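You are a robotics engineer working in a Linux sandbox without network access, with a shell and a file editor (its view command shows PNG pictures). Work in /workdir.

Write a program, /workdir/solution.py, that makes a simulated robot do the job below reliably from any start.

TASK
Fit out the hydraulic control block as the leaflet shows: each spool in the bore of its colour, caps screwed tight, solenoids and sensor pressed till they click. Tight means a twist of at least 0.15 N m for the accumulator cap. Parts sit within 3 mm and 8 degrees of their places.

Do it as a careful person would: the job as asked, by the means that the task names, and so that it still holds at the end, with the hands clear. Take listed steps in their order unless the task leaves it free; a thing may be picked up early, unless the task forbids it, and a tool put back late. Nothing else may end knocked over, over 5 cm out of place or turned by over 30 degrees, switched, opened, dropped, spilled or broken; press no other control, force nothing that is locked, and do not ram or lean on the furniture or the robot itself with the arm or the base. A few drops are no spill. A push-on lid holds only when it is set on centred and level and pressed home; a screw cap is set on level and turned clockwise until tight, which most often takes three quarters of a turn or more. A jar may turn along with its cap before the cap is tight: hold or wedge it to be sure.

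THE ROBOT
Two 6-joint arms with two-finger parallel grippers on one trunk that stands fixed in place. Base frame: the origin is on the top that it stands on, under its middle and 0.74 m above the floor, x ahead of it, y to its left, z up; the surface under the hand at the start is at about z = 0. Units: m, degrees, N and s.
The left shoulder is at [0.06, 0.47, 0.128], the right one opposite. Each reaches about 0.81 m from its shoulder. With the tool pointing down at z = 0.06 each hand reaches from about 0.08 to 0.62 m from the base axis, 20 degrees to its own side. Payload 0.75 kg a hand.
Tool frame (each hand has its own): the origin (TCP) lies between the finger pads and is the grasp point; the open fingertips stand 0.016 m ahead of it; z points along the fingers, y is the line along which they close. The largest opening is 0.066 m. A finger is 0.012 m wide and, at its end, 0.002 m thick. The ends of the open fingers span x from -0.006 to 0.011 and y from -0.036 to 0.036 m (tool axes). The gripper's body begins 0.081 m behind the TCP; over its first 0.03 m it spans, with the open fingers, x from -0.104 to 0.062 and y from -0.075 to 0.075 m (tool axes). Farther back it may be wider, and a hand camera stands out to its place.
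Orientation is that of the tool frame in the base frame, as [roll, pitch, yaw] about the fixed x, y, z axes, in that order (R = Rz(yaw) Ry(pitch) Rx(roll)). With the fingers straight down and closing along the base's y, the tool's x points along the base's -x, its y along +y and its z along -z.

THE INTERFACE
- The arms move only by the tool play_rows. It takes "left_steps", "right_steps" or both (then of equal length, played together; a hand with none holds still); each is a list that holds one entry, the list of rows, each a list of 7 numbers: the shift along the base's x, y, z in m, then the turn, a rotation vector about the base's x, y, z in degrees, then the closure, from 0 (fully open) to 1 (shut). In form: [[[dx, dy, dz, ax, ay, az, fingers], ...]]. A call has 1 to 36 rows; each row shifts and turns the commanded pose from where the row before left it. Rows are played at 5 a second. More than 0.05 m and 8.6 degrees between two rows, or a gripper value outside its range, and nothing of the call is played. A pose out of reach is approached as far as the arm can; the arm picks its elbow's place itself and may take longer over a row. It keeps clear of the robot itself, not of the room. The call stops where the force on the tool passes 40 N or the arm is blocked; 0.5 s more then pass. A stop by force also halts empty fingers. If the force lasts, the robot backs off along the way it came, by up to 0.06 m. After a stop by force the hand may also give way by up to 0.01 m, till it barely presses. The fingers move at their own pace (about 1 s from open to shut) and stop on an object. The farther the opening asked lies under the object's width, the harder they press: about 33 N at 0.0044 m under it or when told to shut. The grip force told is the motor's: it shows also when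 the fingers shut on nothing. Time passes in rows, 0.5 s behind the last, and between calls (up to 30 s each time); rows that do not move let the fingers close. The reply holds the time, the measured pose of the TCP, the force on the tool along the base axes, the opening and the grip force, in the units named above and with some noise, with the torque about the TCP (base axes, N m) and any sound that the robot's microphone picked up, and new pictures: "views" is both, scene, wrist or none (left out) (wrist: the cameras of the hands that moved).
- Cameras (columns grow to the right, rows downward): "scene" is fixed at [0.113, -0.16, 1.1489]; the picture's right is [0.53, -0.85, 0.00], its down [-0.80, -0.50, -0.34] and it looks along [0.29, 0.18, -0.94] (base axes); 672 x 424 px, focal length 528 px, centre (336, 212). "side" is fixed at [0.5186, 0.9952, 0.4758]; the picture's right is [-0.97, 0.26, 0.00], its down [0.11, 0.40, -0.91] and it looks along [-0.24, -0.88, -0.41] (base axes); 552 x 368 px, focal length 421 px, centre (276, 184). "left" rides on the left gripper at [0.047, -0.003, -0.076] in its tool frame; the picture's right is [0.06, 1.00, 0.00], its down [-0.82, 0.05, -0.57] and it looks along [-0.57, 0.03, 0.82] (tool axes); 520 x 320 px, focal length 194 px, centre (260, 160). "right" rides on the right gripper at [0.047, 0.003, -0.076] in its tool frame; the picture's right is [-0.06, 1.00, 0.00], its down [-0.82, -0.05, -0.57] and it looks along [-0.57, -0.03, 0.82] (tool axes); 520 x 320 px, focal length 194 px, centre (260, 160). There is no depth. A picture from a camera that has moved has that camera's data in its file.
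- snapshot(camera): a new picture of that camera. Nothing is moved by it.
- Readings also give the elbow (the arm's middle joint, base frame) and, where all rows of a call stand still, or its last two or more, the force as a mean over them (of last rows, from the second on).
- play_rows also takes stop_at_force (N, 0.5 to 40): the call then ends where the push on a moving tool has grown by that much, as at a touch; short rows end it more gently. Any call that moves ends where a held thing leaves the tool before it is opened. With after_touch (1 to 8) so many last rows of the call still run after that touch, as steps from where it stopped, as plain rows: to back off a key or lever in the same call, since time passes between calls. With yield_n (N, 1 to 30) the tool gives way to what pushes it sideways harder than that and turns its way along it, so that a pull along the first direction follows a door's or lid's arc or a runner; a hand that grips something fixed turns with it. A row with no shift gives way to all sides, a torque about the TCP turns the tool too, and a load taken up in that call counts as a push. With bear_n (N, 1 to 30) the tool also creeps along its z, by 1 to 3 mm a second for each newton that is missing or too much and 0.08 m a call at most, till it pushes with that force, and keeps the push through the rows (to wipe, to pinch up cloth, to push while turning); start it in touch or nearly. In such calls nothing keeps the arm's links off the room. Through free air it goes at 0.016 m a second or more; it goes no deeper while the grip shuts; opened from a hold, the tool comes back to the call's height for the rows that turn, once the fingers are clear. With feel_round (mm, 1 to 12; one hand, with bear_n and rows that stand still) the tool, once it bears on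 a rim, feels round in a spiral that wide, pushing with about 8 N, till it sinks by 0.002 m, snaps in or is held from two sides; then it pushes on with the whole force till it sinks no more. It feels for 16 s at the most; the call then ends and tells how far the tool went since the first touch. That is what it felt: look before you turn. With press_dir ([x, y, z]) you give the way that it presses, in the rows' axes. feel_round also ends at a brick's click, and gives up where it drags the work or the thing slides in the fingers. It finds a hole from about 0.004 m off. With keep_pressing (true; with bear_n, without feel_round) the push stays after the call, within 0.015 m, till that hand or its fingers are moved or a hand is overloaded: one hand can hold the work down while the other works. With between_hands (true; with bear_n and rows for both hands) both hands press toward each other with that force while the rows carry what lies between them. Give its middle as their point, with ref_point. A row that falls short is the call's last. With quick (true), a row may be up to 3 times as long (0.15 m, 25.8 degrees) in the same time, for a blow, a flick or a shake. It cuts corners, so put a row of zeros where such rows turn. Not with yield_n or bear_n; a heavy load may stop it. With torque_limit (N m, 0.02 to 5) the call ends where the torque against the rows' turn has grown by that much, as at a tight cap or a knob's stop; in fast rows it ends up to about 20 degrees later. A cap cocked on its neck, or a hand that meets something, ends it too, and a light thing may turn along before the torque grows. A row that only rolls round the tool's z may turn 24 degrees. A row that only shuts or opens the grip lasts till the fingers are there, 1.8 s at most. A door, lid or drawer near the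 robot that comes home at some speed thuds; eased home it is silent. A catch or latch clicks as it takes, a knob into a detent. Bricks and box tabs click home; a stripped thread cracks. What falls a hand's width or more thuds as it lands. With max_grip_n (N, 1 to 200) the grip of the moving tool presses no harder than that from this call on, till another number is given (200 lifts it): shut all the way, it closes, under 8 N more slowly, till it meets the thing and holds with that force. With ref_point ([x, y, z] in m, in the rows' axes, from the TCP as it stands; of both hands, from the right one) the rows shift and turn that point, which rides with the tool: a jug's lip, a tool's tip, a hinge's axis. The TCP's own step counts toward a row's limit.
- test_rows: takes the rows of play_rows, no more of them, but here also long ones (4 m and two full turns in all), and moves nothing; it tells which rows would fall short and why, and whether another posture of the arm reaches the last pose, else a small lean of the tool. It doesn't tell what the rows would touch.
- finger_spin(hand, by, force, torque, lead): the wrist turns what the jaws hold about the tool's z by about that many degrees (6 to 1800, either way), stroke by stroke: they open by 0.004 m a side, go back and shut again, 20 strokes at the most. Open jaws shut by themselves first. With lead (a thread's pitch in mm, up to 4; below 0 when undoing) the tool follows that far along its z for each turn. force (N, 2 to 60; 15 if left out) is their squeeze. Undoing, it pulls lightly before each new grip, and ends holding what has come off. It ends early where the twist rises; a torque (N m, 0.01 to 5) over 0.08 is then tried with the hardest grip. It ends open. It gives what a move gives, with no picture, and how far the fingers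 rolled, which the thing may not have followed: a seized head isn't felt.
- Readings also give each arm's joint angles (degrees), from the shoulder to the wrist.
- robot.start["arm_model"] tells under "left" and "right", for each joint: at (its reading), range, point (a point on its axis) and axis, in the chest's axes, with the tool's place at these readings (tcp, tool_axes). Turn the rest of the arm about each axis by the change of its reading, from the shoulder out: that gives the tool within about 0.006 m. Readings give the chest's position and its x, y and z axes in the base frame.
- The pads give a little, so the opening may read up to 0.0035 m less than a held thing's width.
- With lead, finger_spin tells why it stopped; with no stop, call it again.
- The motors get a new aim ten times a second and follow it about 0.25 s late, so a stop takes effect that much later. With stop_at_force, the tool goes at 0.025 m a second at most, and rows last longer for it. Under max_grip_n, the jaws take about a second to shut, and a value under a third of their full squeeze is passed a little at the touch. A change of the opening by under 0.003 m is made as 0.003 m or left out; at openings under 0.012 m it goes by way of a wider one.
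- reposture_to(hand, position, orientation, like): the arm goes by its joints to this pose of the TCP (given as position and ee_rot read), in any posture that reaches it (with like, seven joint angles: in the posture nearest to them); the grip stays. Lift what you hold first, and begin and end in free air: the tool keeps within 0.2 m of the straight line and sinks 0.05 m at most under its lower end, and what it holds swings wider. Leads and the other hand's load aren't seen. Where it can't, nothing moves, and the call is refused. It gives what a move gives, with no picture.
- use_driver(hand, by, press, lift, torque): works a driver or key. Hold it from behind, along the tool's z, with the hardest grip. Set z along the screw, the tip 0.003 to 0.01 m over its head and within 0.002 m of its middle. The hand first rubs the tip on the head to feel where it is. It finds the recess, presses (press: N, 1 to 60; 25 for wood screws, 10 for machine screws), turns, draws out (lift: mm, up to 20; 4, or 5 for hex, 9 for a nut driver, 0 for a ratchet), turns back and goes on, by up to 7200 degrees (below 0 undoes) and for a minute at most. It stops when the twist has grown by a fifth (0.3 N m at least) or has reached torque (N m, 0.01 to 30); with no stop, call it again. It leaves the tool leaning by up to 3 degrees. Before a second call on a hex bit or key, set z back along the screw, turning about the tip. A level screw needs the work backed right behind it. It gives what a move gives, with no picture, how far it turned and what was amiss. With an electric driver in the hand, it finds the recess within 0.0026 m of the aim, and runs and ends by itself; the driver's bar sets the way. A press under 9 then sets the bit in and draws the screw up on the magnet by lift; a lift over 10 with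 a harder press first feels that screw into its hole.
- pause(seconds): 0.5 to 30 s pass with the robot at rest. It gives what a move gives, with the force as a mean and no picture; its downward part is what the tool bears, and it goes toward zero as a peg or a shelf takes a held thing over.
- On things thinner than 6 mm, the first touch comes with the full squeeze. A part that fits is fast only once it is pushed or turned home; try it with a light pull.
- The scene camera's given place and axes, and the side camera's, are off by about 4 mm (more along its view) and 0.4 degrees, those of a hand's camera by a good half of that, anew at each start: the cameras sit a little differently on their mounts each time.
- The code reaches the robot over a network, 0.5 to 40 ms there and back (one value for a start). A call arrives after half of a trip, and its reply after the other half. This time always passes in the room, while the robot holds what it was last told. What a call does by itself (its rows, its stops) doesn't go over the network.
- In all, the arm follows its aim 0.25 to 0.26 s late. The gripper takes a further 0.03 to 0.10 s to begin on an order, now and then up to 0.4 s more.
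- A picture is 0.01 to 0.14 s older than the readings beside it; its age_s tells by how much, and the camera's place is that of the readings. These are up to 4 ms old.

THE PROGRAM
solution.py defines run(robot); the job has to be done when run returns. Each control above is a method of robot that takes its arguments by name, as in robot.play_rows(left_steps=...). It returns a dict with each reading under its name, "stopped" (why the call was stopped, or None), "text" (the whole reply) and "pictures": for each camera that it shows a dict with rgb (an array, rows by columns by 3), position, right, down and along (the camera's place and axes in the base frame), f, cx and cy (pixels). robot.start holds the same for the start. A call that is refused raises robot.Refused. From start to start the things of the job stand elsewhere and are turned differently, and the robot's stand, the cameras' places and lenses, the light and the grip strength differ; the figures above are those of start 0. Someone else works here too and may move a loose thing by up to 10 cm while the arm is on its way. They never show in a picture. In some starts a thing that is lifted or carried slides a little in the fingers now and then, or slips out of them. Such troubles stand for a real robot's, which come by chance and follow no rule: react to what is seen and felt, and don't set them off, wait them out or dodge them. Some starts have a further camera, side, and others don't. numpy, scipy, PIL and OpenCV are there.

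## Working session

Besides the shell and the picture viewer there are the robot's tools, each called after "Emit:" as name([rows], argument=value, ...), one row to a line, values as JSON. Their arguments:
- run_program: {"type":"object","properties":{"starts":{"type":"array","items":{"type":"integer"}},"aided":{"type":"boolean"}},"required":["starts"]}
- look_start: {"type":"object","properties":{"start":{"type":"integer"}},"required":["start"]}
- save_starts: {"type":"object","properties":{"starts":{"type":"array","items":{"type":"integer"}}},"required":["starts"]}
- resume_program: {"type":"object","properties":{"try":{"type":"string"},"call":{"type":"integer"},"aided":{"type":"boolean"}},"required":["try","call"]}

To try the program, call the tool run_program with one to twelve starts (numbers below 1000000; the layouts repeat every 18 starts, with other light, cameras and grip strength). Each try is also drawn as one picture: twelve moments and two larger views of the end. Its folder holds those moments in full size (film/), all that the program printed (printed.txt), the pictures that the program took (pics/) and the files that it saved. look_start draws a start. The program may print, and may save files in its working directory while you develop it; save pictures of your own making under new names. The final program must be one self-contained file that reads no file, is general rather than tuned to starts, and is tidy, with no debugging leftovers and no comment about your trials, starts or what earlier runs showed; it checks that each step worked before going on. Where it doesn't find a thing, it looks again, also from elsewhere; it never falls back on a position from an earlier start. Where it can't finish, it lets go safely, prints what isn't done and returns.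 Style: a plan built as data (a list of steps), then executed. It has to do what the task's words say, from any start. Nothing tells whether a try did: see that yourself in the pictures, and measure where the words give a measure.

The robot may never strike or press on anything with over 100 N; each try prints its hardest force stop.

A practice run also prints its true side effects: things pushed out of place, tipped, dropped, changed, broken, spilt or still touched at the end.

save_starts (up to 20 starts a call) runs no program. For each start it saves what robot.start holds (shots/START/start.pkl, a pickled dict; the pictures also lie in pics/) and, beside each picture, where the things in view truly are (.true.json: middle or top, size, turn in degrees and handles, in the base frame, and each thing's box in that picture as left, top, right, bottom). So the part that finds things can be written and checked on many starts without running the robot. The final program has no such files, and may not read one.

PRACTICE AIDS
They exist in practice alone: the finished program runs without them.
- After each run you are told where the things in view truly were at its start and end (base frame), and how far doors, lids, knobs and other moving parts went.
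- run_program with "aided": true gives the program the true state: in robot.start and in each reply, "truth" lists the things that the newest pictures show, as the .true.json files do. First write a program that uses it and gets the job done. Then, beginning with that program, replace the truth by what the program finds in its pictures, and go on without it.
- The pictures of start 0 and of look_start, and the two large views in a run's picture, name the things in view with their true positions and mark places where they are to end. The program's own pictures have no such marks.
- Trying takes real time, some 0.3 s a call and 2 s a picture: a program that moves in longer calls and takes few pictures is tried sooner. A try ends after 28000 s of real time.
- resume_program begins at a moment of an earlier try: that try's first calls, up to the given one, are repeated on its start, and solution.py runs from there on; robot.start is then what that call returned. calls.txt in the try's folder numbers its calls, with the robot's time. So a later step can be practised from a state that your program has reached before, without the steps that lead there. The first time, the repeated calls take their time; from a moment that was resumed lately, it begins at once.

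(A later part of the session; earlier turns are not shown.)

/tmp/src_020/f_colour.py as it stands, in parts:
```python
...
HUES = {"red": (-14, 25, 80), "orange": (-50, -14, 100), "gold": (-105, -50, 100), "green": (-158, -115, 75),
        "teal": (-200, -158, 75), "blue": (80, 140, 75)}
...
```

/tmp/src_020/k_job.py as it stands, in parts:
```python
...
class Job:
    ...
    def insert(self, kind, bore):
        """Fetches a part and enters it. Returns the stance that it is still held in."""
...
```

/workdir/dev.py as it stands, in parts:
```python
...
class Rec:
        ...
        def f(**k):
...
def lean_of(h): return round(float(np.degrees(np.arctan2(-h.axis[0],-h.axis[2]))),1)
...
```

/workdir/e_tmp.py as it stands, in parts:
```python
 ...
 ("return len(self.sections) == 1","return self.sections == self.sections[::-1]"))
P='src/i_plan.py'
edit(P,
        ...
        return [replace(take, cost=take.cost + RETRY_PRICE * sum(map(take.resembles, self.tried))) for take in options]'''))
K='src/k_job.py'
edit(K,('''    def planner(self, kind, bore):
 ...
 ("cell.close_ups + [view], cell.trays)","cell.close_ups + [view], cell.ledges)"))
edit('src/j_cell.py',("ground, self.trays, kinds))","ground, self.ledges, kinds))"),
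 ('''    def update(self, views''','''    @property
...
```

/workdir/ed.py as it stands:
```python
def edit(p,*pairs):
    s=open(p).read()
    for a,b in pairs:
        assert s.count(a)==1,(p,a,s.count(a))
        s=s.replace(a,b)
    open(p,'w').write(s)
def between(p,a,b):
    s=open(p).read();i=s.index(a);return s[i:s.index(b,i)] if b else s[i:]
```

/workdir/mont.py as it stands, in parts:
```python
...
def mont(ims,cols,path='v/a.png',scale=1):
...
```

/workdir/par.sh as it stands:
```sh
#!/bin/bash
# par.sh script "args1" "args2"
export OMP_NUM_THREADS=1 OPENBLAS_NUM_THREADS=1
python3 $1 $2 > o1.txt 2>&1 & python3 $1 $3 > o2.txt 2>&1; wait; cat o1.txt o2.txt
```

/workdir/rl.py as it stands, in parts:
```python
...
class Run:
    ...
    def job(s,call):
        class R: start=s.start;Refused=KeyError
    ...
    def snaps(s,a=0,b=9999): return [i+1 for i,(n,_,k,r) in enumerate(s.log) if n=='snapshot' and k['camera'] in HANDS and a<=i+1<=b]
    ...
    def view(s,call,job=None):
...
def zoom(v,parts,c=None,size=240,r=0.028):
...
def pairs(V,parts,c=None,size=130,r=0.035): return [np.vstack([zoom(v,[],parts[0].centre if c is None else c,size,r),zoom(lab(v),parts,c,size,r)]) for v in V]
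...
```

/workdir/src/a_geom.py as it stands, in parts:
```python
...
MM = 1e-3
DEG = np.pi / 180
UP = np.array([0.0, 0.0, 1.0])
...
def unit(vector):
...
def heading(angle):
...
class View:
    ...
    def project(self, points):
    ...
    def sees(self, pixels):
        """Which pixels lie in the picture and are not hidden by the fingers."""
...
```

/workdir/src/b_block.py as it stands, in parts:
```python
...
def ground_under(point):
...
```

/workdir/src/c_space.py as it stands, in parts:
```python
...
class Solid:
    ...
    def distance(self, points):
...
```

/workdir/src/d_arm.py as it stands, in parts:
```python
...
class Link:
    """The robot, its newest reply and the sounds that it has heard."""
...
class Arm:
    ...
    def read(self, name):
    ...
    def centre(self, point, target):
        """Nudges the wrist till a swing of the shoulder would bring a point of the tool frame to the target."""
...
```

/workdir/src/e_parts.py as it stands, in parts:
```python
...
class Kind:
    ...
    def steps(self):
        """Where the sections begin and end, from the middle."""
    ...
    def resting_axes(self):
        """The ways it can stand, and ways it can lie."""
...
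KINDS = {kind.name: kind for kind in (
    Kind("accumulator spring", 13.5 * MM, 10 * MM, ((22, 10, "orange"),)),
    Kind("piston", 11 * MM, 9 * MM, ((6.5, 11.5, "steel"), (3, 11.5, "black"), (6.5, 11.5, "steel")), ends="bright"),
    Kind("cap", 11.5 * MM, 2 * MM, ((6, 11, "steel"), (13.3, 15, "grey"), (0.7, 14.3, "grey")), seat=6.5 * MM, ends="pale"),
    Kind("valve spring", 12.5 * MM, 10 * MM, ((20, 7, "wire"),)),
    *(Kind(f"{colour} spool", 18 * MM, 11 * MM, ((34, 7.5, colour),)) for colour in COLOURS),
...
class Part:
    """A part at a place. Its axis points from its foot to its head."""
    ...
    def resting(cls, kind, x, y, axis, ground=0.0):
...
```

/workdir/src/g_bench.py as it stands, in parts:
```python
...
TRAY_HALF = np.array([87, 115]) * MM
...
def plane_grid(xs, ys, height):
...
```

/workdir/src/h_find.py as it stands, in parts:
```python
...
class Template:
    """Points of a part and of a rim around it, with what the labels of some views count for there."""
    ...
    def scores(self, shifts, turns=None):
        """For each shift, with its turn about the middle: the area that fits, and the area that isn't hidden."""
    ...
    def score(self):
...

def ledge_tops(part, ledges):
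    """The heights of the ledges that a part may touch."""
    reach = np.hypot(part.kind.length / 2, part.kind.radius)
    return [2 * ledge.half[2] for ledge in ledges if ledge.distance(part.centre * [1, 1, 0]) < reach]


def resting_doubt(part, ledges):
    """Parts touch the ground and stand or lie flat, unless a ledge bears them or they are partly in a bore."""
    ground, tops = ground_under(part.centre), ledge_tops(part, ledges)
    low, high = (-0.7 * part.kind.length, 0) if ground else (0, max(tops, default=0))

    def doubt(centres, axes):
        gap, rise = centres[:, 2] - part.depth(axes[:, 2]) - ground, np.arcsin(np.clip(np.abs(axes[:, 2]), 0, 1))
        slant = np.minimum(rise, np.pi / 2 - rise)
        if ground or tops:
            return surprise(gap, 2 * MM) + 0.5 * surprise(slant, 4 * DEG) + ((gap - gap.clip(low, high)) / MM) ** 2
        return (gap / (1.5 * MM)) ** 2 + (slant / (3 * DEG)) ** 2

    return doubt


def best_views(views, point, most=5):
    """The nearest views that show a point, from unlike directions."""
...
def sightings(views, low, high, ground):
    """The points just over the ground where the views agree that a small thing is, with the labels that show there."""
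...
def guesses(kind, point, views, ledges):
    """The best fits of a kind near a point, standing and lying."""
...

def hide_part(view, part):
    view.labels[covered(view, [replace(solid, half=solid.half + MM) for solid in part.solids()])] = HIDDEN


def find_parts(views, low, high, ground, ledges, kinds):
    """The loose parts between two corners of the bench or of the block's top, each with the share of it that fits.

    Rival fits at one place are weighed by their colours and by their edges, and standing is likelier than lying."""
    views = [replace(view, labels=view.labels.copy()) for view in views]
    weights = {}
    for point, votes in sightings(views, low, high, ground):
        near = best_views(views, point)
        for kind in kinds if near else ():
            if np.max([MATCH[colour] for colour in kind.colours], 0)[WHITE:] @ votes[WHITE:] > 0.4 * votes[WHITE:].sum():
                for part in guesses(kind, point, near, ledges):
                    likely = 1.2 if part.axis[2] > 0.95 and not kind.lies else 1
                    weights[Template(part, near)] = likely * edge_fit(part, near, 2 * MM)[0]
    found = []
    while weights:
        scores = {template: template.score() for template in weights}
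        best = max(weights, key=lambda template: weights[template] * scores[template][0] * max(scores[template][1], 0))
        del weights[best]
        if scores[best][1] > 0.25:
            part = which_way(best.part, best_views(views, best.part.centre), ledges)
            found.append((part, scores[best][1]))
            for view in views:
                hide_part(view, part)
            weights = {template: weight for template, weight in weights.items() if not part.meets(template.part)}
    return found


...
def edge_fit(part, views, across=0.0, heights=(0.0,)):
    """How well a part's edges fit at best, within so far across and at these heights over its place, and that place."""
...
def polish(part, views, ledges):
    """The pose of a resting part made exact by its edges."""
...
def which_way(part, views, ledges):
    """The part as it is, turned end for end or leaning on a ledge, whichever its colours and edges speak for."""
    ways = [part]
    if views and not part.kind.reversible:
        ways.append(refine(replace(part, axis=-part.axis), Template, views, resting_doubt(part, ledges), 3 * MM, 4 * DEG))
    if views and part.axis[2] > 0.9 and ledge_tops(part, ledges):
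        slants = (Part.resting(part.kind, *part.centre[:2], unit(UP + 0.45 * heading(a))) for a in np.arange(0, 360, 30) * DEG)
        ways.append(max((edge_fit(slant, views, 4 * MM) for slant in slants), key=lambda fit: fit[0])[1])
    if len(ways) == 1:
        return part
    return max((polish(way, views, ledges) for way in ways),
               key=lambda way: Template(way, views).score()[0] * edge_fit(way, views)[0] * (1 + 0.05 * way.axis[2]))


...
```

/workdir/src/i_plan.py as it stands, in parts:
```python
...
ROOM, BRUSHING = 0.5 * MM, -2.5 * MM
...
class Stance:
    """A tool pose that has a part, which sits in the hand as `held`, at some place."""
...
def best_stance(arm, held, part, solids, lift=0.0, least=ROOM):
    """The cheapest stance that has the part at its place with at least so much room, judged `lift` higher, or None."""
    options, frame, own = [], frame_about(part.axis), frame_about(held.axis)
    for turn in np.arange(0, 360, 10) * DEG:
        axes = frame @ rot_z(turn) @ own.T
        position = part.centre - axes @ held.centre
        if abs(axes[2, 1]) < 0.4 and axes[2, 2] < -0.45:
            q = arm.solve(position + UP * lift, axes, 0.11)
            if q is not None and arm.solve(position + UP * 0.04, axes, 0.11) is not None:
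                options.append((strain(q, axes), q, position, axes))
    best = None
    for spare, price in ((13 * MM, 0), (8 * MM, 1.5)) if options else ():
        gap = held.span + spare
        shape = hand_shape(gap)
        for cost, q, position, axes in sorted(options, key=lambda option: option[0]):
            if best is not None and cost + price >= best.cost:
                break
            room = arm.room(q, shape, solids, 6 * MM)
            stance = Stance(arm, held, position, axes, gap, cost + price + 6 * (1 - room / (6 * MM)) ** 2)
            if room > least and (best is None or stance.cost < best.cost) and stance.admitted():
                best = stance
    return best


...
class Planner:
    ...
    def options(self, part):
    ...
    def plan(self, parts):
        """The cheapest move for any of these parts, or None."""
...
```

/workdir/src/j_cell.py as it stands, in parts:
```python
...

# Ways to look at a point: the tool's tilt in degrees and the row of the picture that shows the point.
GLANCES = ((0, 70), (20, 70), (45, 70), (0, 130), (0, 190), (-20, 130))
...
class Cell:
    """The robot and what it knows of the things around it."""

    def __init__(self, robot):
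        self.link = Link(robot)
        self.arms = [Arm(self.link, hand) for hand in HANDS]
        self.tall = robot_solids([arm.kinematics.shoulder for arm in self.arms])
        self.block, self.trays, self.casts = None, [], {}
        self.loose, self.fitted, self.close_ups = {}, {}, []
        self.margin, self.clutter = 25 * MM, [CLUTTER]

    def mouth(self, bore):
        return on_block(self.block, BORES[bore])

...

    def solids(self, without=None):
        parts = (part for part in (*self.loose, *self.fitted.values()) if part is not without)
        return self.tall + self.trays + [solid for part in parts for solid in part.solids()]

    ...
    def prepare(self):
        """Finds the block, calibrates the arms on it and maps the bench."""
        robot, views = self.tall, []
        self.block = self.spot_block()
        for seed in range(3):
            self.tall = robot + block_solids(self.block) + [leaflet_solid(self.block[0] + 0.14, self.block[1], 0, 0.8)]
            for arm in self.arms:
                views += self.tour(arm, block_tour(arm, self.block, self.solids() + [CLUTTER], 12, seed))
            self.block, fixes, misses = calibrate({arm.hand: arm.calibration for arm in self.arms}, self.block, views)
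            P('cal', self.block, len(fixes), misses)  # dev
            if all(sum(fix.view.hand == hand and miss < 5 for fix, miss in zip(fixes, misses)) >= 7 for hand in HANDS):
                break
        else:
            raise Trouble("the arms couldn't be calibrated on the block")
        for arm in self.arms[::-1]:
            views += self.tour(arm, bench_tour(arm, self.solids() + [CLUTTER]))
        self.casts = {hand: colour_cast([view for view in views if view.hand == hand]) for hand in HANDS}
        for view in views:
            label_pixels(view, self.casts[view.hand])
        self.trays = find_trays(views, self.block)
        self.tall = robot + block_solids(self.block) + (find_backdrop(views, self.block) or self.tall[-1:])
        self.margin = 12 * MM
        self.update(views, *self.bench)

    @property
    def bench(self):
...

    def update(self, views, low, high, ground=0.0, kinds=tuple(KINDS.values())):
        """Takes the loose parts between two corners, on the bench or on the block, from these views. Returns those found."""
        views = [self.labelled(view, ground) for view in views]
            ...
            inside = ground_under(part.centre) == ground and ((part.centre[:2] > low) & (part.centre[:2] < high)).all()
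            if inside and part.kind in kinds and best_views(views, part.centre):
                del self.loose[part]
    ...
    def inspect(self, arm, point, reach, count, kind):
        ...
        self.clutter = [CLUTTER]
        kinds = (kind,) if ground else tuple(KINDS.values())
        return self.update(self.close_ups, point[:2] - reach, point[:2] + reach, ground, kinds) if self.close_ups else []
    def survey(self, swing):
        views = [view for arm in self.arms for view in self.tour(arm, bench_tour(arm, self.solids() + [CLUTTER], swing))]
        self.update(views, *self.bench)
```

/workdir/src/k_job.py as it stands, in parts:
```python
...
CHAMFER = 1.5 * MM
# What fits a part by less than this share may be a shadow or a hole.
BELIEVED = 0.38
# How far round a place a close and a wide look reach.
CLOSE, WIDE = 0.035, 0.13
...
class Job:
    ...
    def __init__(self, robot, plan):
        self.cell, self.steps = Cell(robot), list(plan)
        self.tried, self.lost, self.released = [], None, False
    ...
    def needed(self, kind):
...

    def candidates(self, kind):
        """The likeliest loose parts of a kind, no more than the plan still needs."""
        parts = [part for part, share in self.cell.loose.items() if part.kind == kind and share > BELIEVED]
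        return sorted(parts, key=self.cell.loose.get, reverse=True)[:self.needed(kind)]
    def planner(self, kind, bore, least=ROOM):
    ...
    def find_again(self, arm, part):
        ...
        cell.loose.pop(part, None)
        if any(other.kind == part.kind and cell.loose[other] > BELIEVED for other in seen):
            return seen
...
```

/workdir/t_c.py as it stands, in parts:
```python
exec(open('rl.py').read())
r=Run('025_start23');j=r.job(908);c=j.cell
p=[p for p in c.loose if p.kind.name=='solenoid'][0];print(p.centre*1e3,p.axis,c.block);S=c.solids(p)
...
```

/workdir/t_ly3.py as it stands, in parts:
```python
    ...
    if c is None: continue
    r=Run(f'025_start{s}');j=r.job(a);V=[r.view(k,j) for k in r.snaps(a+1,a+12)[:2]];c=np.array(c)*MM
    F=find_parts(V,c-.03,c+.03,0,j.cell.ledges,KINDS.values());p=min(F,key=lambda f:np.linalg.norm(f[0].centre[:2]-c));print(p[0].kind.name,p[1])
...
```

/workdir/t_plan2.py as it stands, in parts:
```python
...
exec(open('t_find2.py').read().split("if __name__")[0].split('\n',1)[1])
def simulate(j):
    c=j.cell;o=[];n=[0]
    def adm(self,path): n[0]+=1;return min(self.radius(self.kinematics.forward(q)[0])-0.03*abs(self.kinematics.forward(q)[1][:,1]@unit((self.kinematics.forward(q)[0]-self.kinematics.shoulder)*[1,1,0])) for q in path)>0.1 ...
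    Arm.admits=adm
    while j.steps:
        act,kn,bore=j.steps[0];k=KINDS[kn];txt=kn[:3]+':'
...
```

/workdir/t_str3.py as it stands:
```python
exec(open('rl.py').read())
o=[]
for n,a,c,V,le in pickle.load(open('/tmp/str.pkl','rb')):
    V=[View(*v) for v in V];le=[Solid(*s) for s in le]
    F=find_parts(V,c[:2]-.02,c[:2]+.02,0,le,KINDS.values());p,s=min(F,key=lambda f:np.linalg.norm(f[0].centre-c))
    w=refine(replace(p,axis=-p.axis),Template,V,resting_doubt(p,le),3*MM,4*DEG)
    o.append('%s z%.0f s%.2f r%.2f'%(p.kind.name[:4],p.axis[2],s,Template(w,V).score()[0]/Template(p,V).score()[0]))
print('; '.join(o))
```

```bash
cd /workdir && cat > t_lean3.py <<'EOF'
exec(open('rl.py').read())
ims=[]
for s,a,b,c in ((25,173,177,(273,284)),(19,782,790,(330,-137))):
    r=Run(f'025_start{s}');j=r.job(a);V=[r.view(k,j) for k in r.snaps(a,b)][:2];c=np.array(c)*MM;le=j.cell.ledges
    p=find_parts(V,c-.02,c+.02,0,le,KINDS.values())[0][0]
    if s==25:
        slants = [edge_fit(Part.resting(p.kind, *p.centre[:2], unit(UP + 0.45 * heading(a))),V,4*MM) for a in np.arange(0, 360, 30) * DEG];print([round(float(f)) for f,_ in slants],ledge_tops(p,le),[l.distance(p.centre*[1,1,0]) for l in le])
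        q=max(slants,key=lambda f:f[0])[1]
        for w in (p,q,polish(q,V,le)): print(w.centre*1e3,w.axis,Template(w,V).score(),edge_fit(w,V)[0])
        p=w
    ims+=pairs(V,[p],size=200,r=0.028)
mont(ims,6)
EOF
python3 t_lean3.py
```

```text
[34, 33, 40, 45, 44, 42, 33, 32, 30, 29, 31, 34] [np.float64(0.01)] [np.float64(0.03770297799215476), np.float64(0.3022970220078455), np.float64(0.010297022007845352)]
[273.27 282.71   8.04] [0.01 0.   1.  ] (np.float64(222.73161120961163), np.float64(0.5759742207159253)) 37.095825
[272.27 282.71  12.01] [0.   0.41 0.91] (np.float64(174.67292602758417), np.float64(0.5362578667168453)) 45.54078
[272.51 282.62  11.53] [-0.03  0.43  0.9 ] (np.float64(176.98153309885657), np.float64(0.5544763941670371)) 49.079777
```

View /workdir/v/a.png

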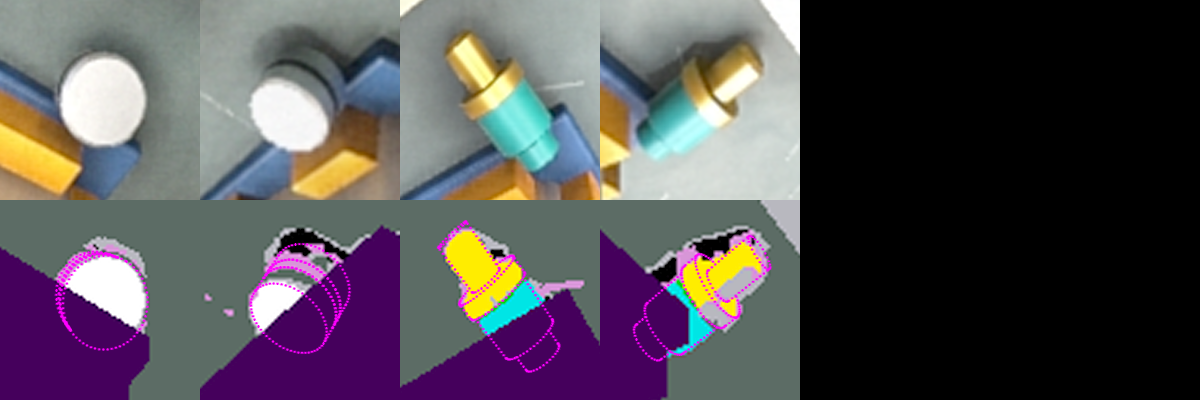

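```bash
cd /workdir && sed -i 's/key=lambda way: Template(way, views).score()\[0\] \* edge_fit/key=lambda way: Template(way, views).score()[1] * edge_fit/' src/h_find.py && python3 t_ly.py | tail -2; python3 t_str3.py; time ./par.sh t_close.py "025 18 19 20 21 22 23" "025 24 25 26 30 32 35";  ./par.sh t_close.py "024 0 2 8 9 10 11" "024 12 13 14 15 16 17"
```

```text
172 piston [273. 284.  13.] z0.90 s0.57
polish [272.82 283.37  12.26] [-0.22  0.37  0.9 ] 25.417170965014144
stra z1 s0.62 r0.96; stra z1 s0.77 r0.86; stra z1 s0.73 r0.76; stra z1 s0.74 r0.87; stra z1 s0.73 r0.86; stra z1 s0.59 r0.83; stra z1 s0.69 r0.87; stra z1 s0.75 r0.90; stra z1 s0.77 r0.87; stra z1 s0.65 r1.03; stra z1 s0.71 r0.89; stra z1 s0.77 r0.89; pist z1 s0.50 r1.00; stra z1 s0.68 r0.83; stra z1 s0.79 r0.91; stra z1 s0.71 r0.98; stra z1 s0.74 r0.92; stra z1 s0.81 r0.85; stra z1 s0.66 r1.00; stra z1 s0.77 r0.97; stra z1 s0.79 r0.88; stra z-0 s0.59 r0.93; stra z1 s0.75 r0.92; stra z1 s0.70 r0.91
18 25 looks []
19 781 old ('sensor', array([ 330., -137.,    9.]), 0.03, 0.56) new ('sensor', array([ 331., -137.,   10.]), np.float64(0.23), np.float64(0.63))
19 23 looks []
20 23 looks []
21 126 old None new None
21 26 looks []
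22 124 old None new None
22 24 looks []
23 631 old ('solenoid', array([ 265., -372.,   15.]), 0.06, 0.42) new ('solenoid', array([ 264., -373.,   17.]), np.float64(0.25), np.float64(0.48))
23 18 looks []
24 25 looks ['pist 0.40>0.44']
25 172 old ('piston', array([273., 285.,   7.]), 1.0, 0.55) new ('piston', array([273., 284.,  13.]), np.float64(0.9), np.float64(0.57))
25 352 old ('valve spring', array([351., 350.,  10.]), 1.0, 0.41) new ('piston', array([350., 347.,  11.]), np.float64(0.0), np.float64(0.41))
25 6 looks []
26 641 old ('gold spool', array([536.,  42.,  15.]), 1.0, 0.87) new ('gold spool', array([534.,  38.,  17.]), np.float64(1.0), np.float64(0.84))
26 30 looks ['sole 0.49>0.48']
30 124 old None new None
30 796 old ('strainer', array([454., -68.,  18.]), -1.0, 0.76) new ('strainer', array([453., -68.,  17.]), np.float64(1.0), np.float64(0.79))
30 25 looks ['sole 0.48>0.44']
32 124 old None new None
32 31 looks ['sole 0.49>0.50']
35 25 looks []
0 24 looks []
2 22 looks []
8 156 old None new None
8 941 old ('gold spool', array([ 354., -526.,   10.]), -0.03, 0.62) new ('solenoid', array([ 354., -521.,   14.]), np.float64(0.0), np.float64(0.43))
8 1019 old ('gold spool', array([ 354., -515.,    8.]), -0.0, 0.53) new ('gold spool', array([ 359., -521.,    8.]), np.float64(-0.0), np.float64(0.52))
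8 28 looks []
9 153 old None new None
9 910 old ('strainer', array([ 272., -505.,   17.]), 1.0, 0.51) new ('piston', array([ 274., -505.,    9.]), np.float64(1.0), np.float64(0.5))
9 23 looks []
10 492 old ('valve spring', array([331., 462.,  13.]), 0.98, 0.64) new ('valve spring', array([331., 462.,  13.]), np.float64(0.92), np.float64(0.67))
10 1021 old ('solenoid', array([277.,  10.,  13.]), -0.01, 0.61) new ('gold spool', array([273.,   6.,  11.]), np.float64(-0.13), np.float64(0.67))
10 1161 old ('solenoid', array([277.,   7.,  12.]), -0.0, 0.52) new ('solenoid', array([275.,  12.,  14.]), np.float64(-0.01), np.float64(0.59))
10 30 looks []
11 21 looks []
12 24 looks ['sole 0.47>0.46', 'sole 0.51>0.50']
13 155 old None new None
13 969 old ('strainer', array([239.,  62.,  18.]), -1.0, 0.63) new ('strainer', array([240.,  62.,  17.]), np.float64(1.0), np.float64(0.61))
13 25 looks []
14 22 looks ['pist 0.43>0.50', 'sole 0.46>0.46']
15 22 looks []
16 25 looks []
17 789 old ('solenoid', array([ 474., -353.,   15.]), -0.12, 0.49) new ('solenoid', array([ 474., -357.,   14.]), np.float64(0.01), np.float64(0.55))
17 823 old ('solenoid', array([ 474., -352.,   15.]), -0.09, 0.52) new ('solenoid', array([ 473., -357.,   14.]), np.float64(-0.0), np.float64(0.52))
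17 956 old ('solenoid', array([176., -99.,  15.]), -0.02, 0.51) new ('solenoid', array([180., -99.,  14.]), np.float64(-0.01), np.float64(0.51))
17 993 old ('solenoid', array([ 176., -102.,   14.]), -0.03, 0.6) new ('solenoid', array([ 179., -100.,   13.]), np.float64(0.0), np.float64(0.59))
17 33 looks ['sole 0.50>0.42']
real	2m23.146s
user	4m19.521s
sys	0m19.104s
```

```bash
cd /workdir && cat > t_lean4.py <<'EOF'
exec(open('rl.py').read())
ims=[]
for s,a,c in eval(sys.argv[1]):
    r=Run(s);j=r.job(a);V=[r.view(k,j) for k in r.snaps(a+1,a+14)][:2];c=np.array(c)*MM;le=j.cell.ledges
    print(s,a,[(t['name'],t['centre'],t['tilt']) for t in V[0].truth if 'centre' in t and np.hypot(*(t['centre'][:2]-c))<0.02])
    p=find_parts(V,c-.02,c+.02,0,le,KINDS.values())[0][0]
    for pt,_ in sightings(V,c-.02,c+.02,0):
      near=best_views(V,pt)
      for k in('solenoid','gold spool','valve spring'):
        for g in guesses(KINDS[k],pt,near,le): f,sh=Template(g,near).score();print('   ',k,(g.centre*1e3).round(),g.axis,'f%.0f s%.2f e%.0f -> %.0f'%(f,sh,edge_fit(g,near,2*MM)[0],f*sh*edge_fit(g,near,2*MM)[0]),'pol %.0f'%edge_fit(polish(g,near,le),near)[0])
    ims+=pairs(V,[p],size=190,r=0.036)
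mont(ims,6)
EOF
python3 t_lean4.py "[('024_start10',492,(331,462)),('024_start10',1021,(277,10)),('024_start8',1019,(354,-519))]"
```

```text
024_start10 492 [('valve spring', [0.326, 0.465, 0.016], 0)]
    valve spring [331. 462.  13.] [-0.13  0.09  0.99] f194 s0.67 e32 -> 4201 pol 40
    valve spring [331. 461.  12.] [ 0.32  0.94 -0.13] f216 s0.63 e27 -> 3620 pol 25
024_start10 1021 [('shift solenoid', [0.272, 0.015, 0.014], 90)]
    solenoid [276.   9.  14.] [ 1.   -0.02 -0.04] f522 s0.58 e36 -> 10946 pol 43
    gold spool [273.   7.  10.] [ 0.99  0.07 -0.08] f362 s0.67 e32 -> 7661 pol 38
    solenoid [272.   9.  14.] [-0.96  0.27  0.  ] f409 s0.47 e26 -> 5115 pol 29
    gold spool [273.   7.  11.] [ 0.98  0.11 -0.14] f362 s0.67 e30 -> 7388 pol 37
    valve spring [295.   8.  11.] [ 0.01 -0.02  1.  ] f105 s0.39 e23 -> 939 pol 26
    valve spring [295.   7.   7.] [ 0.8   0.6  -0.01] f104 s0.31 e25 -> 825 pol 25
024_start8 1019 [('shift solenoid', [0.348, -0.523, 0.014], 90)]
    solenoid [ 357. -522.   15.] [0.46 0.89 0.05] f447 s0.33 e17 -> 2481 pol 17
    gold spool [ 354. -515.    8.] [ 0.56  0.83 -0.01] f335 s0.58 e21 -> 4058 pol 23
    solenoid [ 356. -519.   14.] [ 0.37  0.93 -0.02] f423 s0.33 e16 -> 2283 pol 16
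    gold spool [ 354. -515.    8.] [ 0.48  0.88 -0.  ] f306 s0.52 e19 -> 2975 pol 20
    valve spring [ 369. -496.   12.] [-0.64 -0.47  0.61] f74 s0.30 e19 -> 413 pol 22
    valve spring [ 373. -495.    7.] [ 1.   -0.   -0.01] f95 s0.32 e23 -> 713 pol 27
```

View /workdir/v/a.png

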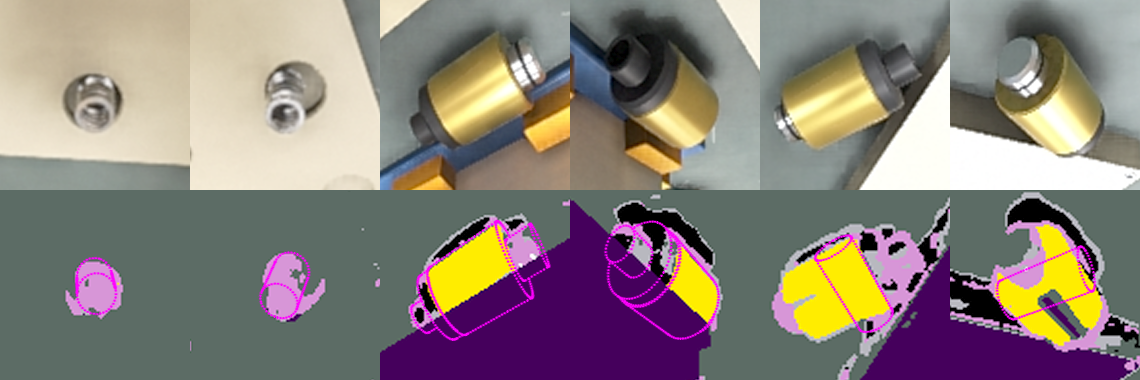

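```bash
cd /workdir && cat > t_lean5.py <<'EOF'
exec(open('rl.py').read())
r=Run('024_start8');a=1019;j=r.job(a);V=[r.view(k,j) for k in r.snaps(a+1,a+14)][:2];c=np.array((354,-519))*MM;le=j.cell.ledges
print([t for t in V[0].truth if 'centre' in t and np.hypot(*(t['centre'][:2]-c))<0.02]);print([(p*1e3).round() for p,_ in sightings(V,c-.03,c+.03,0)])
k=KINDS['solenoid'];span=np.linspace(-1,1,19)*18*MM;sh=plane_grid(span,span,0).reshape(-1,3);R=[]
for ax in k.resting_axes[1]:
    p=Part.resting(k,*c,ax);f,s=Template(p,V).scores(sh);b=f.argmax();q=replace(p,centre=p.centre+sh[b]);e,q2=edge_fit(q,V,5*MM);R.append((e,q2))
    print(ax,(q.centre*1e3).round(),'f%.0f s%.2f e%.0f'%(f[b],f[b]/s[b],e),(q2.centre*1e3).round())
q=polish(max(R,key=lambda x:x[0])[1],V,le);print(q.centre,q.axis,Template(q,V).score(),edge_fit(q,V)[0])
mont(pairs(V,[q],size=300,r=0.04),6)
EOF
python3 t_lean5.py; sed -n '/^ 941/,/^1075/p' runs/024_start8/out.txt | cut -c1-200 | head -30
```

```text
[{'name': 'shift solenoid', 'centre': [0.348, -0.523, 0.014], 'size': [0.028, 0.028, 0.053], 'yaw': 146.0, 'tilt': 90, 'foot_top_z': [0.0, 0.028]}]
[array([ 356., -527.,   10.]), array([ 358., -501.,   10.])]
[1. 0. 0.] [ 356. -511.   14.] f249 s0.21 e19 [ 361. -516.   14.]
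[0.92 0.38 0.  ] [ 354. -515.   14.] f286 s0.23 e19 [ 350. -512.   14.]
[0.71 0.71 0.  ] [ 354. -521.   14.] f428 s0.35 e17 [ 359. -522.   14.]
[0.38 0.92 0.  ] [ 356. -519.   14.] f443 s0.38 e19 [ 354. -514.   14.]
[0. 1. 0.] [ 358. -523.   14.] f362 s0.31 e19 [ 355. -518.   14.]
[-0.38  0.92  0.  ] [ 358. -523.   14.] f364 s0.32 e21 [ 357. -523.   14.]
[-0.71  0.71  0.  ] [ 354. -523.   14.] f413 s0.36 e24 [ 353. -522.   14.]
[-0.92  0.38  0.  ] [ 352. -521.   14.] f484 s0.40 e23 [ 352. -525.   14.]
[-1.  0.  0.] [ 352. -513.   14.] f270 s0.22 e20 [ 353. -510.   14.]
[-0.92 -0.38  0.  ] [ 350. -517.   14.] f209 s0.17 e19 [ 345. -514.   14.]
[-0.71 -0.71  0.  ] [ 354. -521.   14.] f274 s0.23 e19 [ 359. -522.   14.]
[-0.38 -0.92  0.  ] [ 354. -527.   14.] f226 s0.19 e16 [ 353. -524.   14.]
[-0. -1.  0.] [ 360. -525.   14.] f229 s0.19 e19 [ 355. -525.   14.]
[ 0.38 -0.92  0.  ] [ 358. -523.   14.] f285 s0.26 e22 [ 356. -523.   14.]
[ 0.71 -0.71  0.  ] [ 356. -525.   14.] f330 s0.29 e24 [ 357. -526.   14.]
[ 0.92 -0.38  0.  ] [ 356. -523.   14.] f217 s0.18 e22 [ 357. -528.   14.]
[ 0.35 -0.52  0.01] [-0.72  0.69  0.  ] (np.float64(428.36498111625997), np.float64(0.3353560572822701)) 27.105305
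 941 == ('put in', 'solenoid', 'gold') t2092 real3210
 941   plan ('right', 'solenoid', array([ 353., -520.,   14.]), -110.0, np.float64(9.5), array([ 0.24, -0.2 ,  0.01]))
 946    found gold spool [ 354. -526.   10.] z-0.03 s0.62; cap [ 395. -490.   11.] z-1.00 s0.43
 956    found sensor [ 481. -517.   10.] z-0.01 s0.81; solenoid [ 353. -520.   14.] z0.00 s0.36; valve spring [ 441. -386.    7.] z-0.02 s0.86; strainer [ 431. -404.   21.] z0.84 s0.46
 956   plan None
1019    found strainer [214.  68.  18.] z1.00 s0.72; solenoid [ 355. -521.   16.] z-0.17 s0.52; sensor [ 480. -518.    9.] z0.01 s0.78; valve spring [ 313. -353.   10.] z1.00 s0.45; valve spring [ 433
1019   plan ('right', 'solenoid', array([ 355., -521.,   16.]), -45.0, np.float64(5.8), None)
1023    found gold spool [ 354. -515.    8.] z-0.00 s0.53; cap [ 384. -494.   11.] z1.00 s0.52; strainer [ 313. -487.   10.] z0.03 s0.41; sensor [ 356. -532.   20.] z-1.00 s0.44
1033    found sensor [ 481. -517.    9.] z0.00 s0.81; solenoid [ 352. -520.   15.] z-0.01 s0.45; valve spring [ 438. -404.   11.] z-0.03 s0.74; valve spring [ 433. -467.   11.] z1.00 s0.29
1033   plan ('right', 'solenoid', array([ 352., -520.,   15.]), -110.0, np.float64(9.4), array([ 0.24, -0.2 ,  0.01]))
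1037   grip: polish [ 0.91 -0.67 -0.93] miss [ 0.64 -0.47  0.51]
1041   held [ 6.35 -0.   13.69] -109.3 -> [ 4.94 -0.38 13.95] -108.1 fit 42 true [ 3.23 -2.74 12.16] tilt 90 (mine 89)
1044   plan ('right', 'solenoid', array([ 240., -200.,   14.]), -38.0, np.float64(1.7), None)
1049    found solenoid [ 240. -200.   14.] z0.01 s0.68
1049   plan ('right', 'solenoid', array([ 240., -200.,   14.]), -38.0, np.float64(1.7), None)
1053   grip: polish [ 0.2   0.21 -0.81] miss [ 0.5   0.8  -0.55]
1057   held [ 1.1  -0.   13.65] -38.9 -> [ 0.74 -0.34 14.36] -38.3 fit 53 true [ 3.37 -3.66 14.  ] tilt 0 (mine 1)
1062    down 7.0 [ 0.42 -0.56 -3.15]
1063    down 7.0 [-0.41 -1.14 -3.82]
1064    down 7.0 [-1.12 -1.37 -8.5 ]
1068   truth [('valve spring', [-3.0, -4.8, -53.0], 0), ('gold spool', [-4.0, -3.8, -26.0], 0), ('shift solenoid', [-3.0, -3.8, 20.0], 0)]
1068 == ('press home', 'solenoid', 'gold') t2368 real3565
1076      ! play_rows {'heard': 'snap'}
1076   press 10 right -0.0 [ 0.79 -0.21  0.18] [-1.2, -1.0, 8.2]
1077 == ('put in', 'strainer', 'strainer') t2388 real3581
1077   plan ('right', 'strainer', array([214.,  68.,  18.]), -10.0, np.float64(0.5), None)
1082    found strainer [215.  68.  19.] z1.00 s0.72
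1082   plan ('right', 'strainer', array([215.,  68.,  19.]), -10.0, np.float64(0.5), None)
1086   grip: polish [-0.81  0.34 -0.87] miss [ 0.72 -0.23  2.51]
1087    miss [ 1.01 -0.32  1.06]
```

View /workdir/v/a.png

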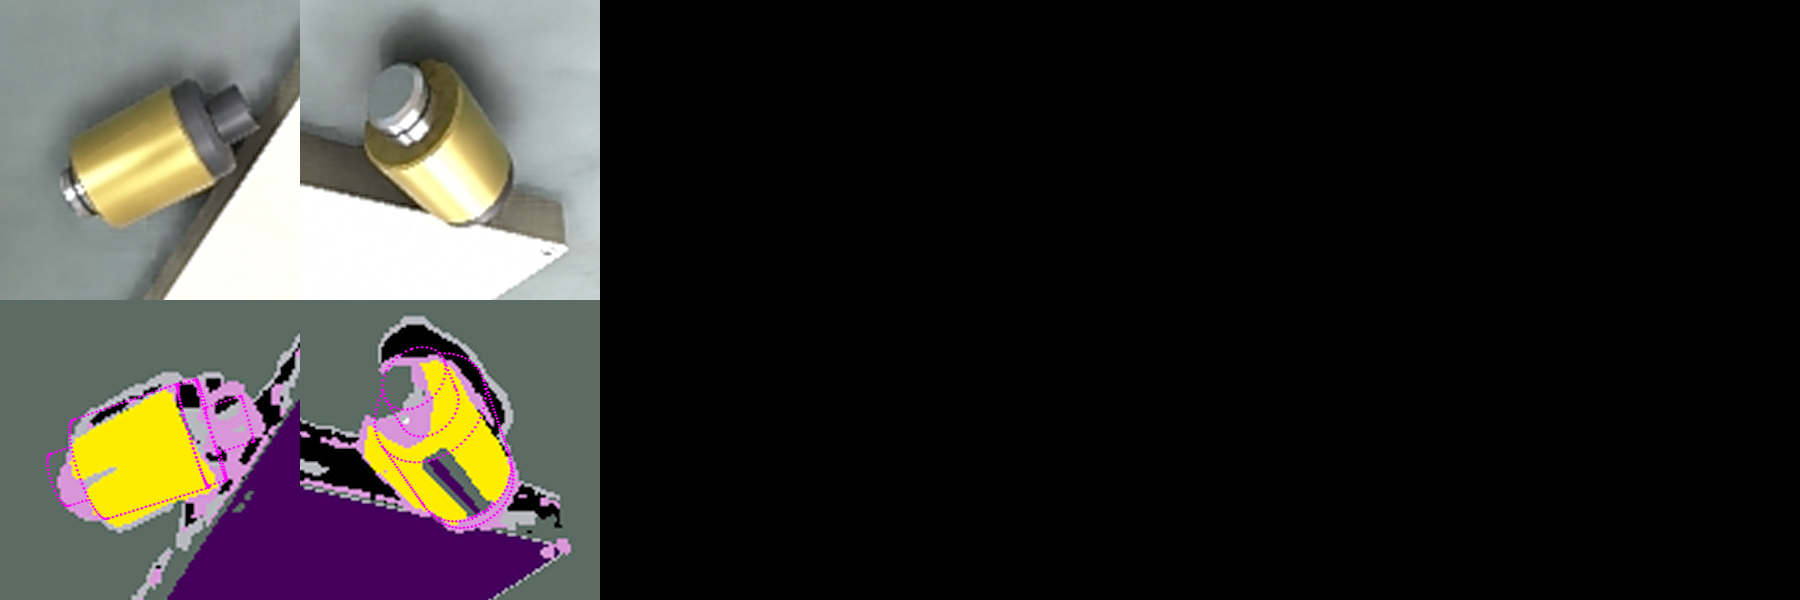

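```bash
cd /workdir && cat > /tmp/e1.py <<'EOF'
import sys;sys.path.insert(0,'/workdir')
from ed import *
edit('src/h_find.py',
('''    Rival fits at one place are weighed by their colours and by their edges, and standing is likelier than lying."""''','''    Rival fits at one place are weighed by their colours and by their edges."""'''),
('''                for part in guesses(kind, point, near, ledges):
                    likely = 1.2 if part.axis[2] > 0.95 and not kind.lies else 1
                    weights[Template(part, near)] = likely * edge_fit(part, near, 2 * MM)[0]
''','''                for part in guesses(kind, point, near, ledges):
                    weights[Template(part, near)] = likelihood(part) * edge_fit(part, near, 2 * MM)[0]
'''),
('''def hide_part(view, part):''','''def likelihood(part):
    """Parts that can stand mostly stand upright."""
    return 1.15 if part.axis[2] > 0.95 and not part.kind.lies else 1.0


def hide_part(view, part):'''),
('edge_fit(way, views)[0] * (1 + 0.05 * way.axis[2]))','edge_fit(way, views)[0] * likelihood(way))'),
('''    if views and part.axis[2] > 0.9 and ledge_tops(part, ledges):''','''    if views and part.axis[2] > 0.9 and ledge_tops(part, ledges) and min(ledge.distance(part.centre * [1, 1, 0]) for ledge in ledges) > 0:'''),
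)
edit('src/j_cell.py',
('''    """The robot and what it knows of the things around it."""

    def __init__(self, robot):
        self.link = Link(robot)
''','''    """The robot and what it knows of the things around it. `sought` tells which kinds of parts may still lie about."""

    def __init__(self, robot, sought):
        self.link, self.sought = Link(robot), sought
'''),
("self.update(views, *self.bench)\n\n    @property","self.update(views, *self.bench, 0.0, self.sought())\n\n    @property"),
("ground=0.0, kinds=tuple(KINDS.values())):","ground, kinds):"),
("if inside and part.kind in kinds and best_views","if inside and best_views"),
("kinds = (kind,) if ground else tuple(KINDS.values())","kinds = [kind] if ground else self.sought()"),
("swing))]\n        self.update(views, *self.bench)","swing))]\n        self.update(views, *self.bench, 0.0, self.sought())"),
('''    def solids(self, without=None):''','''    def believes(self, part):
        """Whether a loose part is more than a shadow or a hole, which have no vivid colour and fit poorly."""
        return self.loose[part] > BELIEVED or any(colour in HUES for colour in part.kind.colours)

    def solids(self, without=None):'''),
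('''# Ways to look at a point''','''BELIEVED = 0.38
# Ways to look at a point'''),
)
edit('src/k_job.py',
('''# What fits a part by less than this share may be a shadow or a hole.
BELIEVED = 0.38
''',''),
("self.cell, self.steps = Cell(robot), list(plan)","self.cell, self.steps = Cell(robot, self.sought), list(plan)"),
('''    def candidates(self, kind):''','''    def sought(self):
        return [kind for kind in KINDS.values() if self.needed(kind)]

    def candidates(self, kind):'''),
("parts = [part for part, share in self.cell.loose.items() if part.kind == kind and share > BELIEVED]","parts = [part for part in self.cell.loose if part.kind == kind and self.cell.believes(part)]"),
("cell.loose[other] > BELIEVED for other in seen","cell.believes(other) for other in seen"),
)
EOF
python3 /tmp/e1.py; python3 build.py; python3 lint.py; python3 t_ly.py | tail -2; python3 t_lean4.py "[('024_start10',492,(331,462))]"; python3 t_str3.py; grep -n "BELIEVED" src/*.py
```

```text
unused global _
2205 lines, longest 138
172 piston [273. 284.  13.] z0.90 s0.57
polish [272.82 283.37  12.26] [-0.22  0.37  0.9 ] 25.417170965014144
024_start10 492 [('valve spring', [0.326, 0.465, 0.016], 0)]
    valve spring [331. 462.  13.] [-0.13  0.09  0.99] f194 s0.67 e32 -> 4201 pol 40
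    valve spring [331. 461.  12.] [ 0.32  0.94 -0.13] f216 s0.63 e27 -> 3620 pol 25
stra z1 s0.62 r0.96; stra z1 s0.77 r0.86; stra z1 s0.73 r0.76; stra z1 s0.74 r0.87; stra z1 s0.73 r0.86; stra z1 s0.59 r0.83; stra z1 s0.69 r0.87; stra z1 s0.75 r0.90; stra z1 s0.77 r0.87; stra z1 s0.65 r1.03; stra z1 s0.71 r0.89; stra z1 s0.77 r0.89; pist z1 s0.50 r1.00; stra z1 s0.68 r0.83; stra z1 s0.79 r0.91; stra z1 s0.71 r0.98; stra z1 s0.74 r0.92; stra z1 s0.81 r0.85; stra z1 s0.66 r1.00; stra z1 s0.77 r0.97; stra z1 s0.79 r0.88; stra z-0 s0.59 r0.93; stra z1 s0.75 r0.92; stra z1 s0.70 r0.91
src/j_cell.py:4:BELIEVED = 0.38
src/j_cell.py:94:        return self.loose[part] > BELIEVED or any(colour in HUES for colour in part.kind.colours)
```

```bash
cd /workdir && cat > /tmp/e1.py <<'EOF'
import sys;sys.path.insert(0,'/workdir')
from ed import *
p='src/h_find.py'
edit(p,(between(p,'def ledge_tops(','def resting_doubt('),'''def beside(part, ledge):
    """How far beside a ledge the middle of a part is, as a share of the part's own reach."""
    return ledge.distance(part.centre * [1, 1, 0]) / np.hypot(part.kind.length / 2, part.kind.radius)


'''),
("    ground, tops = ground_under(part.centre), ledge_tops(part, ledges)\n","    ground, tops = ground_under(part.centre), [2 * ledge.half[2] for ledge in ledges if beside(part, ledge) < 1]\n"),
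("ledge_tops(part, ledges) and min(ledge.distance(part.centre * [1, 1, 0]) for ledge in ledges) > 0:","any(0.3 < beside(part, ledge) < 1 for ledge in ledges):"))
EOF
python3 /tmp/e1.py; python3 t_ly.py | tail -2; cat > t_w.py <<'EOF'
exec(open('rl.py').read())
exec(open('t_plan2.py').read().split("def simulate(j):\n")[1].split("    while j.steps")[0].replace("    c=j.cell;","").replace("\n    ","\n").lstrip())
r=Run('025_start23');print(sorted(r.states)[-9:]);j=r.job(908);c=j.cell;print(j.steps[0],c.block,[(p.kind.name,(p.centre*1e3).round(),p.axis,round(s,2)) for p,s in c.loose.items()])
c.trays=[replace(t,half=np.r_[TRAY_HALF,t.half[2]]) for t in c.trays]
k=KINDS['solenoid'];bore=j.steps[0][2];parts=j.candidates(k)
for least in (ROOM,BRUSHING):
    t=time.time();pl=j.planner(k,bore,least);print([(o.arm.hand,lean_of(o.held),o.held.endwise,round(o.cost,1)) for p in parts for o in pl.options(p)]);m=pl.plan(parts);print(least,m and (m.take.arm.hand,m.take.held.axis,m.take.held.centre,m.cost,m.rest),time.time()-t)
S=[s for s in r.snaps(780,908) if r.view(s,j).sees(r.view(s,j).project(parts[0].centre)[None])[0]]
V=best_views([r.view(s,j) for s in S],parts[0].centre,3)
mont([zoom(v,[parts[0]],None,330,0.06) for v in V],3)
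EOF
python3 t_w.py
```

```text
172 piston [273. 284.  13.] z0.90 s0.57
polish [272.82 283.37  12.26] [-0.22  0.37  0.9 ] 25.417170965014144
[728, 770, 776, 908, 1038, 1168, 1298, 1428, 1558]
('put in', 'solenoid', 'gold') [ 0.28  0.05 -0.01] [('valve spring', array([492.,  90.,   7.]), array([-0.06,  1.  ,  0.  ]), np.float64(0.29)), ('valve spring', array([498.,  58.,   7.]), array([-1.  ,  0.09, -0.  ]), np.float64(0.37)), ('strainer', array([497.,  16.,  10.]), array([ 0.01, -1.  ,  0.01]), np.float64(0.26)), ('strainer', array([495., 127.,   9.]), array([ 0.04, -1.  , -0.  ]), np.float64(0.39)), ('strainer', array([495., 171.,   9.]), array([-0.01, -1.  , -0.  ]), np.float64(0.39)), ('sensor', array([ 410., -393.,    9.]), array([-0.03, -1.  ,  0.  ]), np.float64(0.78)), ('strainer', array([ 443., -236.,   18.]), array([-0.01,  0.01,  1.  ]), np.float64(0.68)), ('strainer', array([497., -83.,  10.]), array([ 0.  ,  1.  , -0.01]), np.float64(0.39)), ('valve spring', array([ 333., -263.,    8.]), array([-0.71,  0.7 ,  0.02]), np.float64(0.29)), ('valve spring', array([ 209., -139.,    8.]), array([0.99, 0.13, 0.03]), np.float64(0.25)), ('piston', array([495., 255.,  12.]), array([-0.02,  1.  , -0.01]), np.float64(0.32)), ('piston', array([497., -38.,  12.]), array([1.  , 0.04, 0.04]), np.float64(0.38)), ('solenoid', array([ 321., -104.,   14.]), array([ 0.91, -0.42, -0.01]), np.float64(0.63))]
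[]
0.0005 None 2.0223238468170166
[('right', -38.0, np.False_, np.float64(15.7)), ('right', -45.0, np.False_, np.float64(15.3)), ('right', 52.0, np.False_, np.float64(15.2)), ('right', -52.0, np.False_, np.float64(14.0)), ('right', 60.0, np.False_, np.float64(13.9)), ('right', -60.0, np.False_, np.float64(14.1)), ('right', 75.0, np.False_, np.float64(13.6)), ('right', -75.0, np.False_, np.float64(12.3)), ('right', -180.0, np.True_, np.float64(9.3)), ('right', -180.0, np.True_, np.float64(13.4)), ('right', -180.0, np.True_, np.float64(14.1))]
-0.0025 ('right', array([ 0.79,  0.  , -0.62]), array([0.  , 0.  , 0.01]), np.float64(15.793412159464296), None) 6.783221960067749
```

View /workdir/v/a.png

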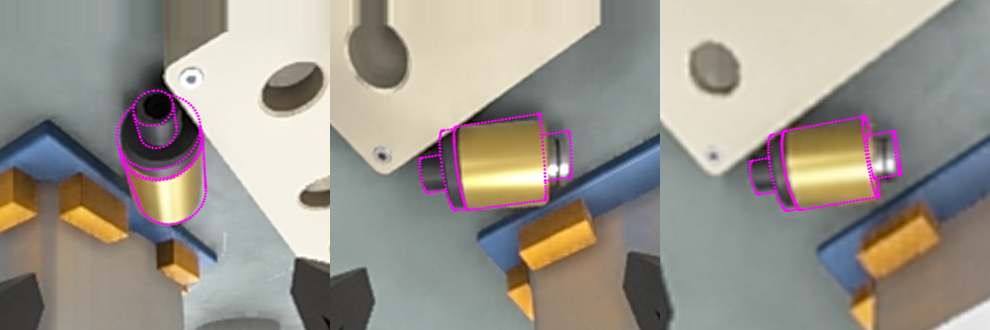

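```bash
cd /workdir && cat > /tmp/e1.py <<'EOF'
import sys;sys.path.insert(0,'/workdir')
from ed import *
edit('src/i_plan.py',("            stance = Stance(arm, held, position, axes, gap, cost + price + 6 * (1 - room / (6 * MM)) ** 2)\n",
"            cramped = 6 * (1 - room / (6 * MM)) ** 2 + 2 * max(-room, 0) / MM\n            stance = Stance(arm, held, position, axes, gap, cost + price + cramped)\n"))
EOF
python3 /tmp/e1.py; python3 t_w.py | tail -2; ./par.sh t_plan2.py "025 23" "025 25"; python3 lint.py; python3 build.py
```

```text
[('right', -38.0, np.False_, np.float64(20.3)), ('right', -45.0, np.False_, np.float64(19.9)), ('right', 52.0, np.False_, np.float64(19.9)), ('right', -52.0, np.False_, np.float64(18.1)), ('right', 60.0, np.False_, np.float64(18.3)), ('right', -60.0, np.False_, np.float64(18.6)), ('right', 75.0, np.False_, np.float64(18.1)), ('right', -75.0, np.False_, np.float64(16.1)), ('right', -180.0, np.True_, np.float64(10.6)), ('right', -180.0, np.True_, np.float64(14.2)), ('right', -180.0, np.True_, np.float64(14.8))]
-0.0025 ('right', array([ 0., -1.,  0.]), array([0.  , 0.  , 0.01]), np.float64(17.365292220141423), Part(kind=Kind(name='solenoid', grip=0.025, entry=0.007, sections=((9.5, 7.5, 'steel'), (29, 14, 'gold'), (5, 13.5, 'black'), (9.5, 6, 'black')), seat=0.008, ends=None, lies=True), centre=array([ 0.42, -0.02,  0.01]), axis=array([ 0.5 , -0.87,  0.  ]))) 8.269487857818604
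23
   acc:l-20/0d10 acc:l-10/1d10 pis:l-10/0(5s)d8 pis:l-10/1d8 cap:l30/3d2 cap:r-10/0d2 val:l-10/0(5s)d10 val:l-10/0d10 val:l-20/1d9 val:l-20/2d9 red:l-38/1d11 gre:l-20/0d11 blu:l-10/1d11 gol:l-10/2d11 sol:r-45/8(9s)d7 sol:r110/10(10s)>l-52/3d7 sol:r110/13(12s)>r-52/4d7 sol:NONE[array([ 0.32, -0.1 ])] str:r-20/2d11 sen:r-38/6(17s)d13 asks 60
   82s
25
   acc:l-10/0d10 acc:l38/4d8 pis:l-10/1d8 pis:l-30/3d7 cap:l-20/0d2 cap:l-20/0d2 val:l-20/0d9 val:l-20/0d9 val:l-20/0d9 val:l-20/1d9 red:l-20/0d11 gre:l-20/0d11 blu:l-20/0d11 gol:l-20/0d11 sol:l-52/2d7 sol:r90/7(7s)>l-60/2d7 sol:r-38/6d7 sol:r-60/4d7 str:r45/7>l-10/0d11 sen:r90/9(17s)>l-38/5d13 asks 42
   62s
unused global _
2205 lines, longest 138
```

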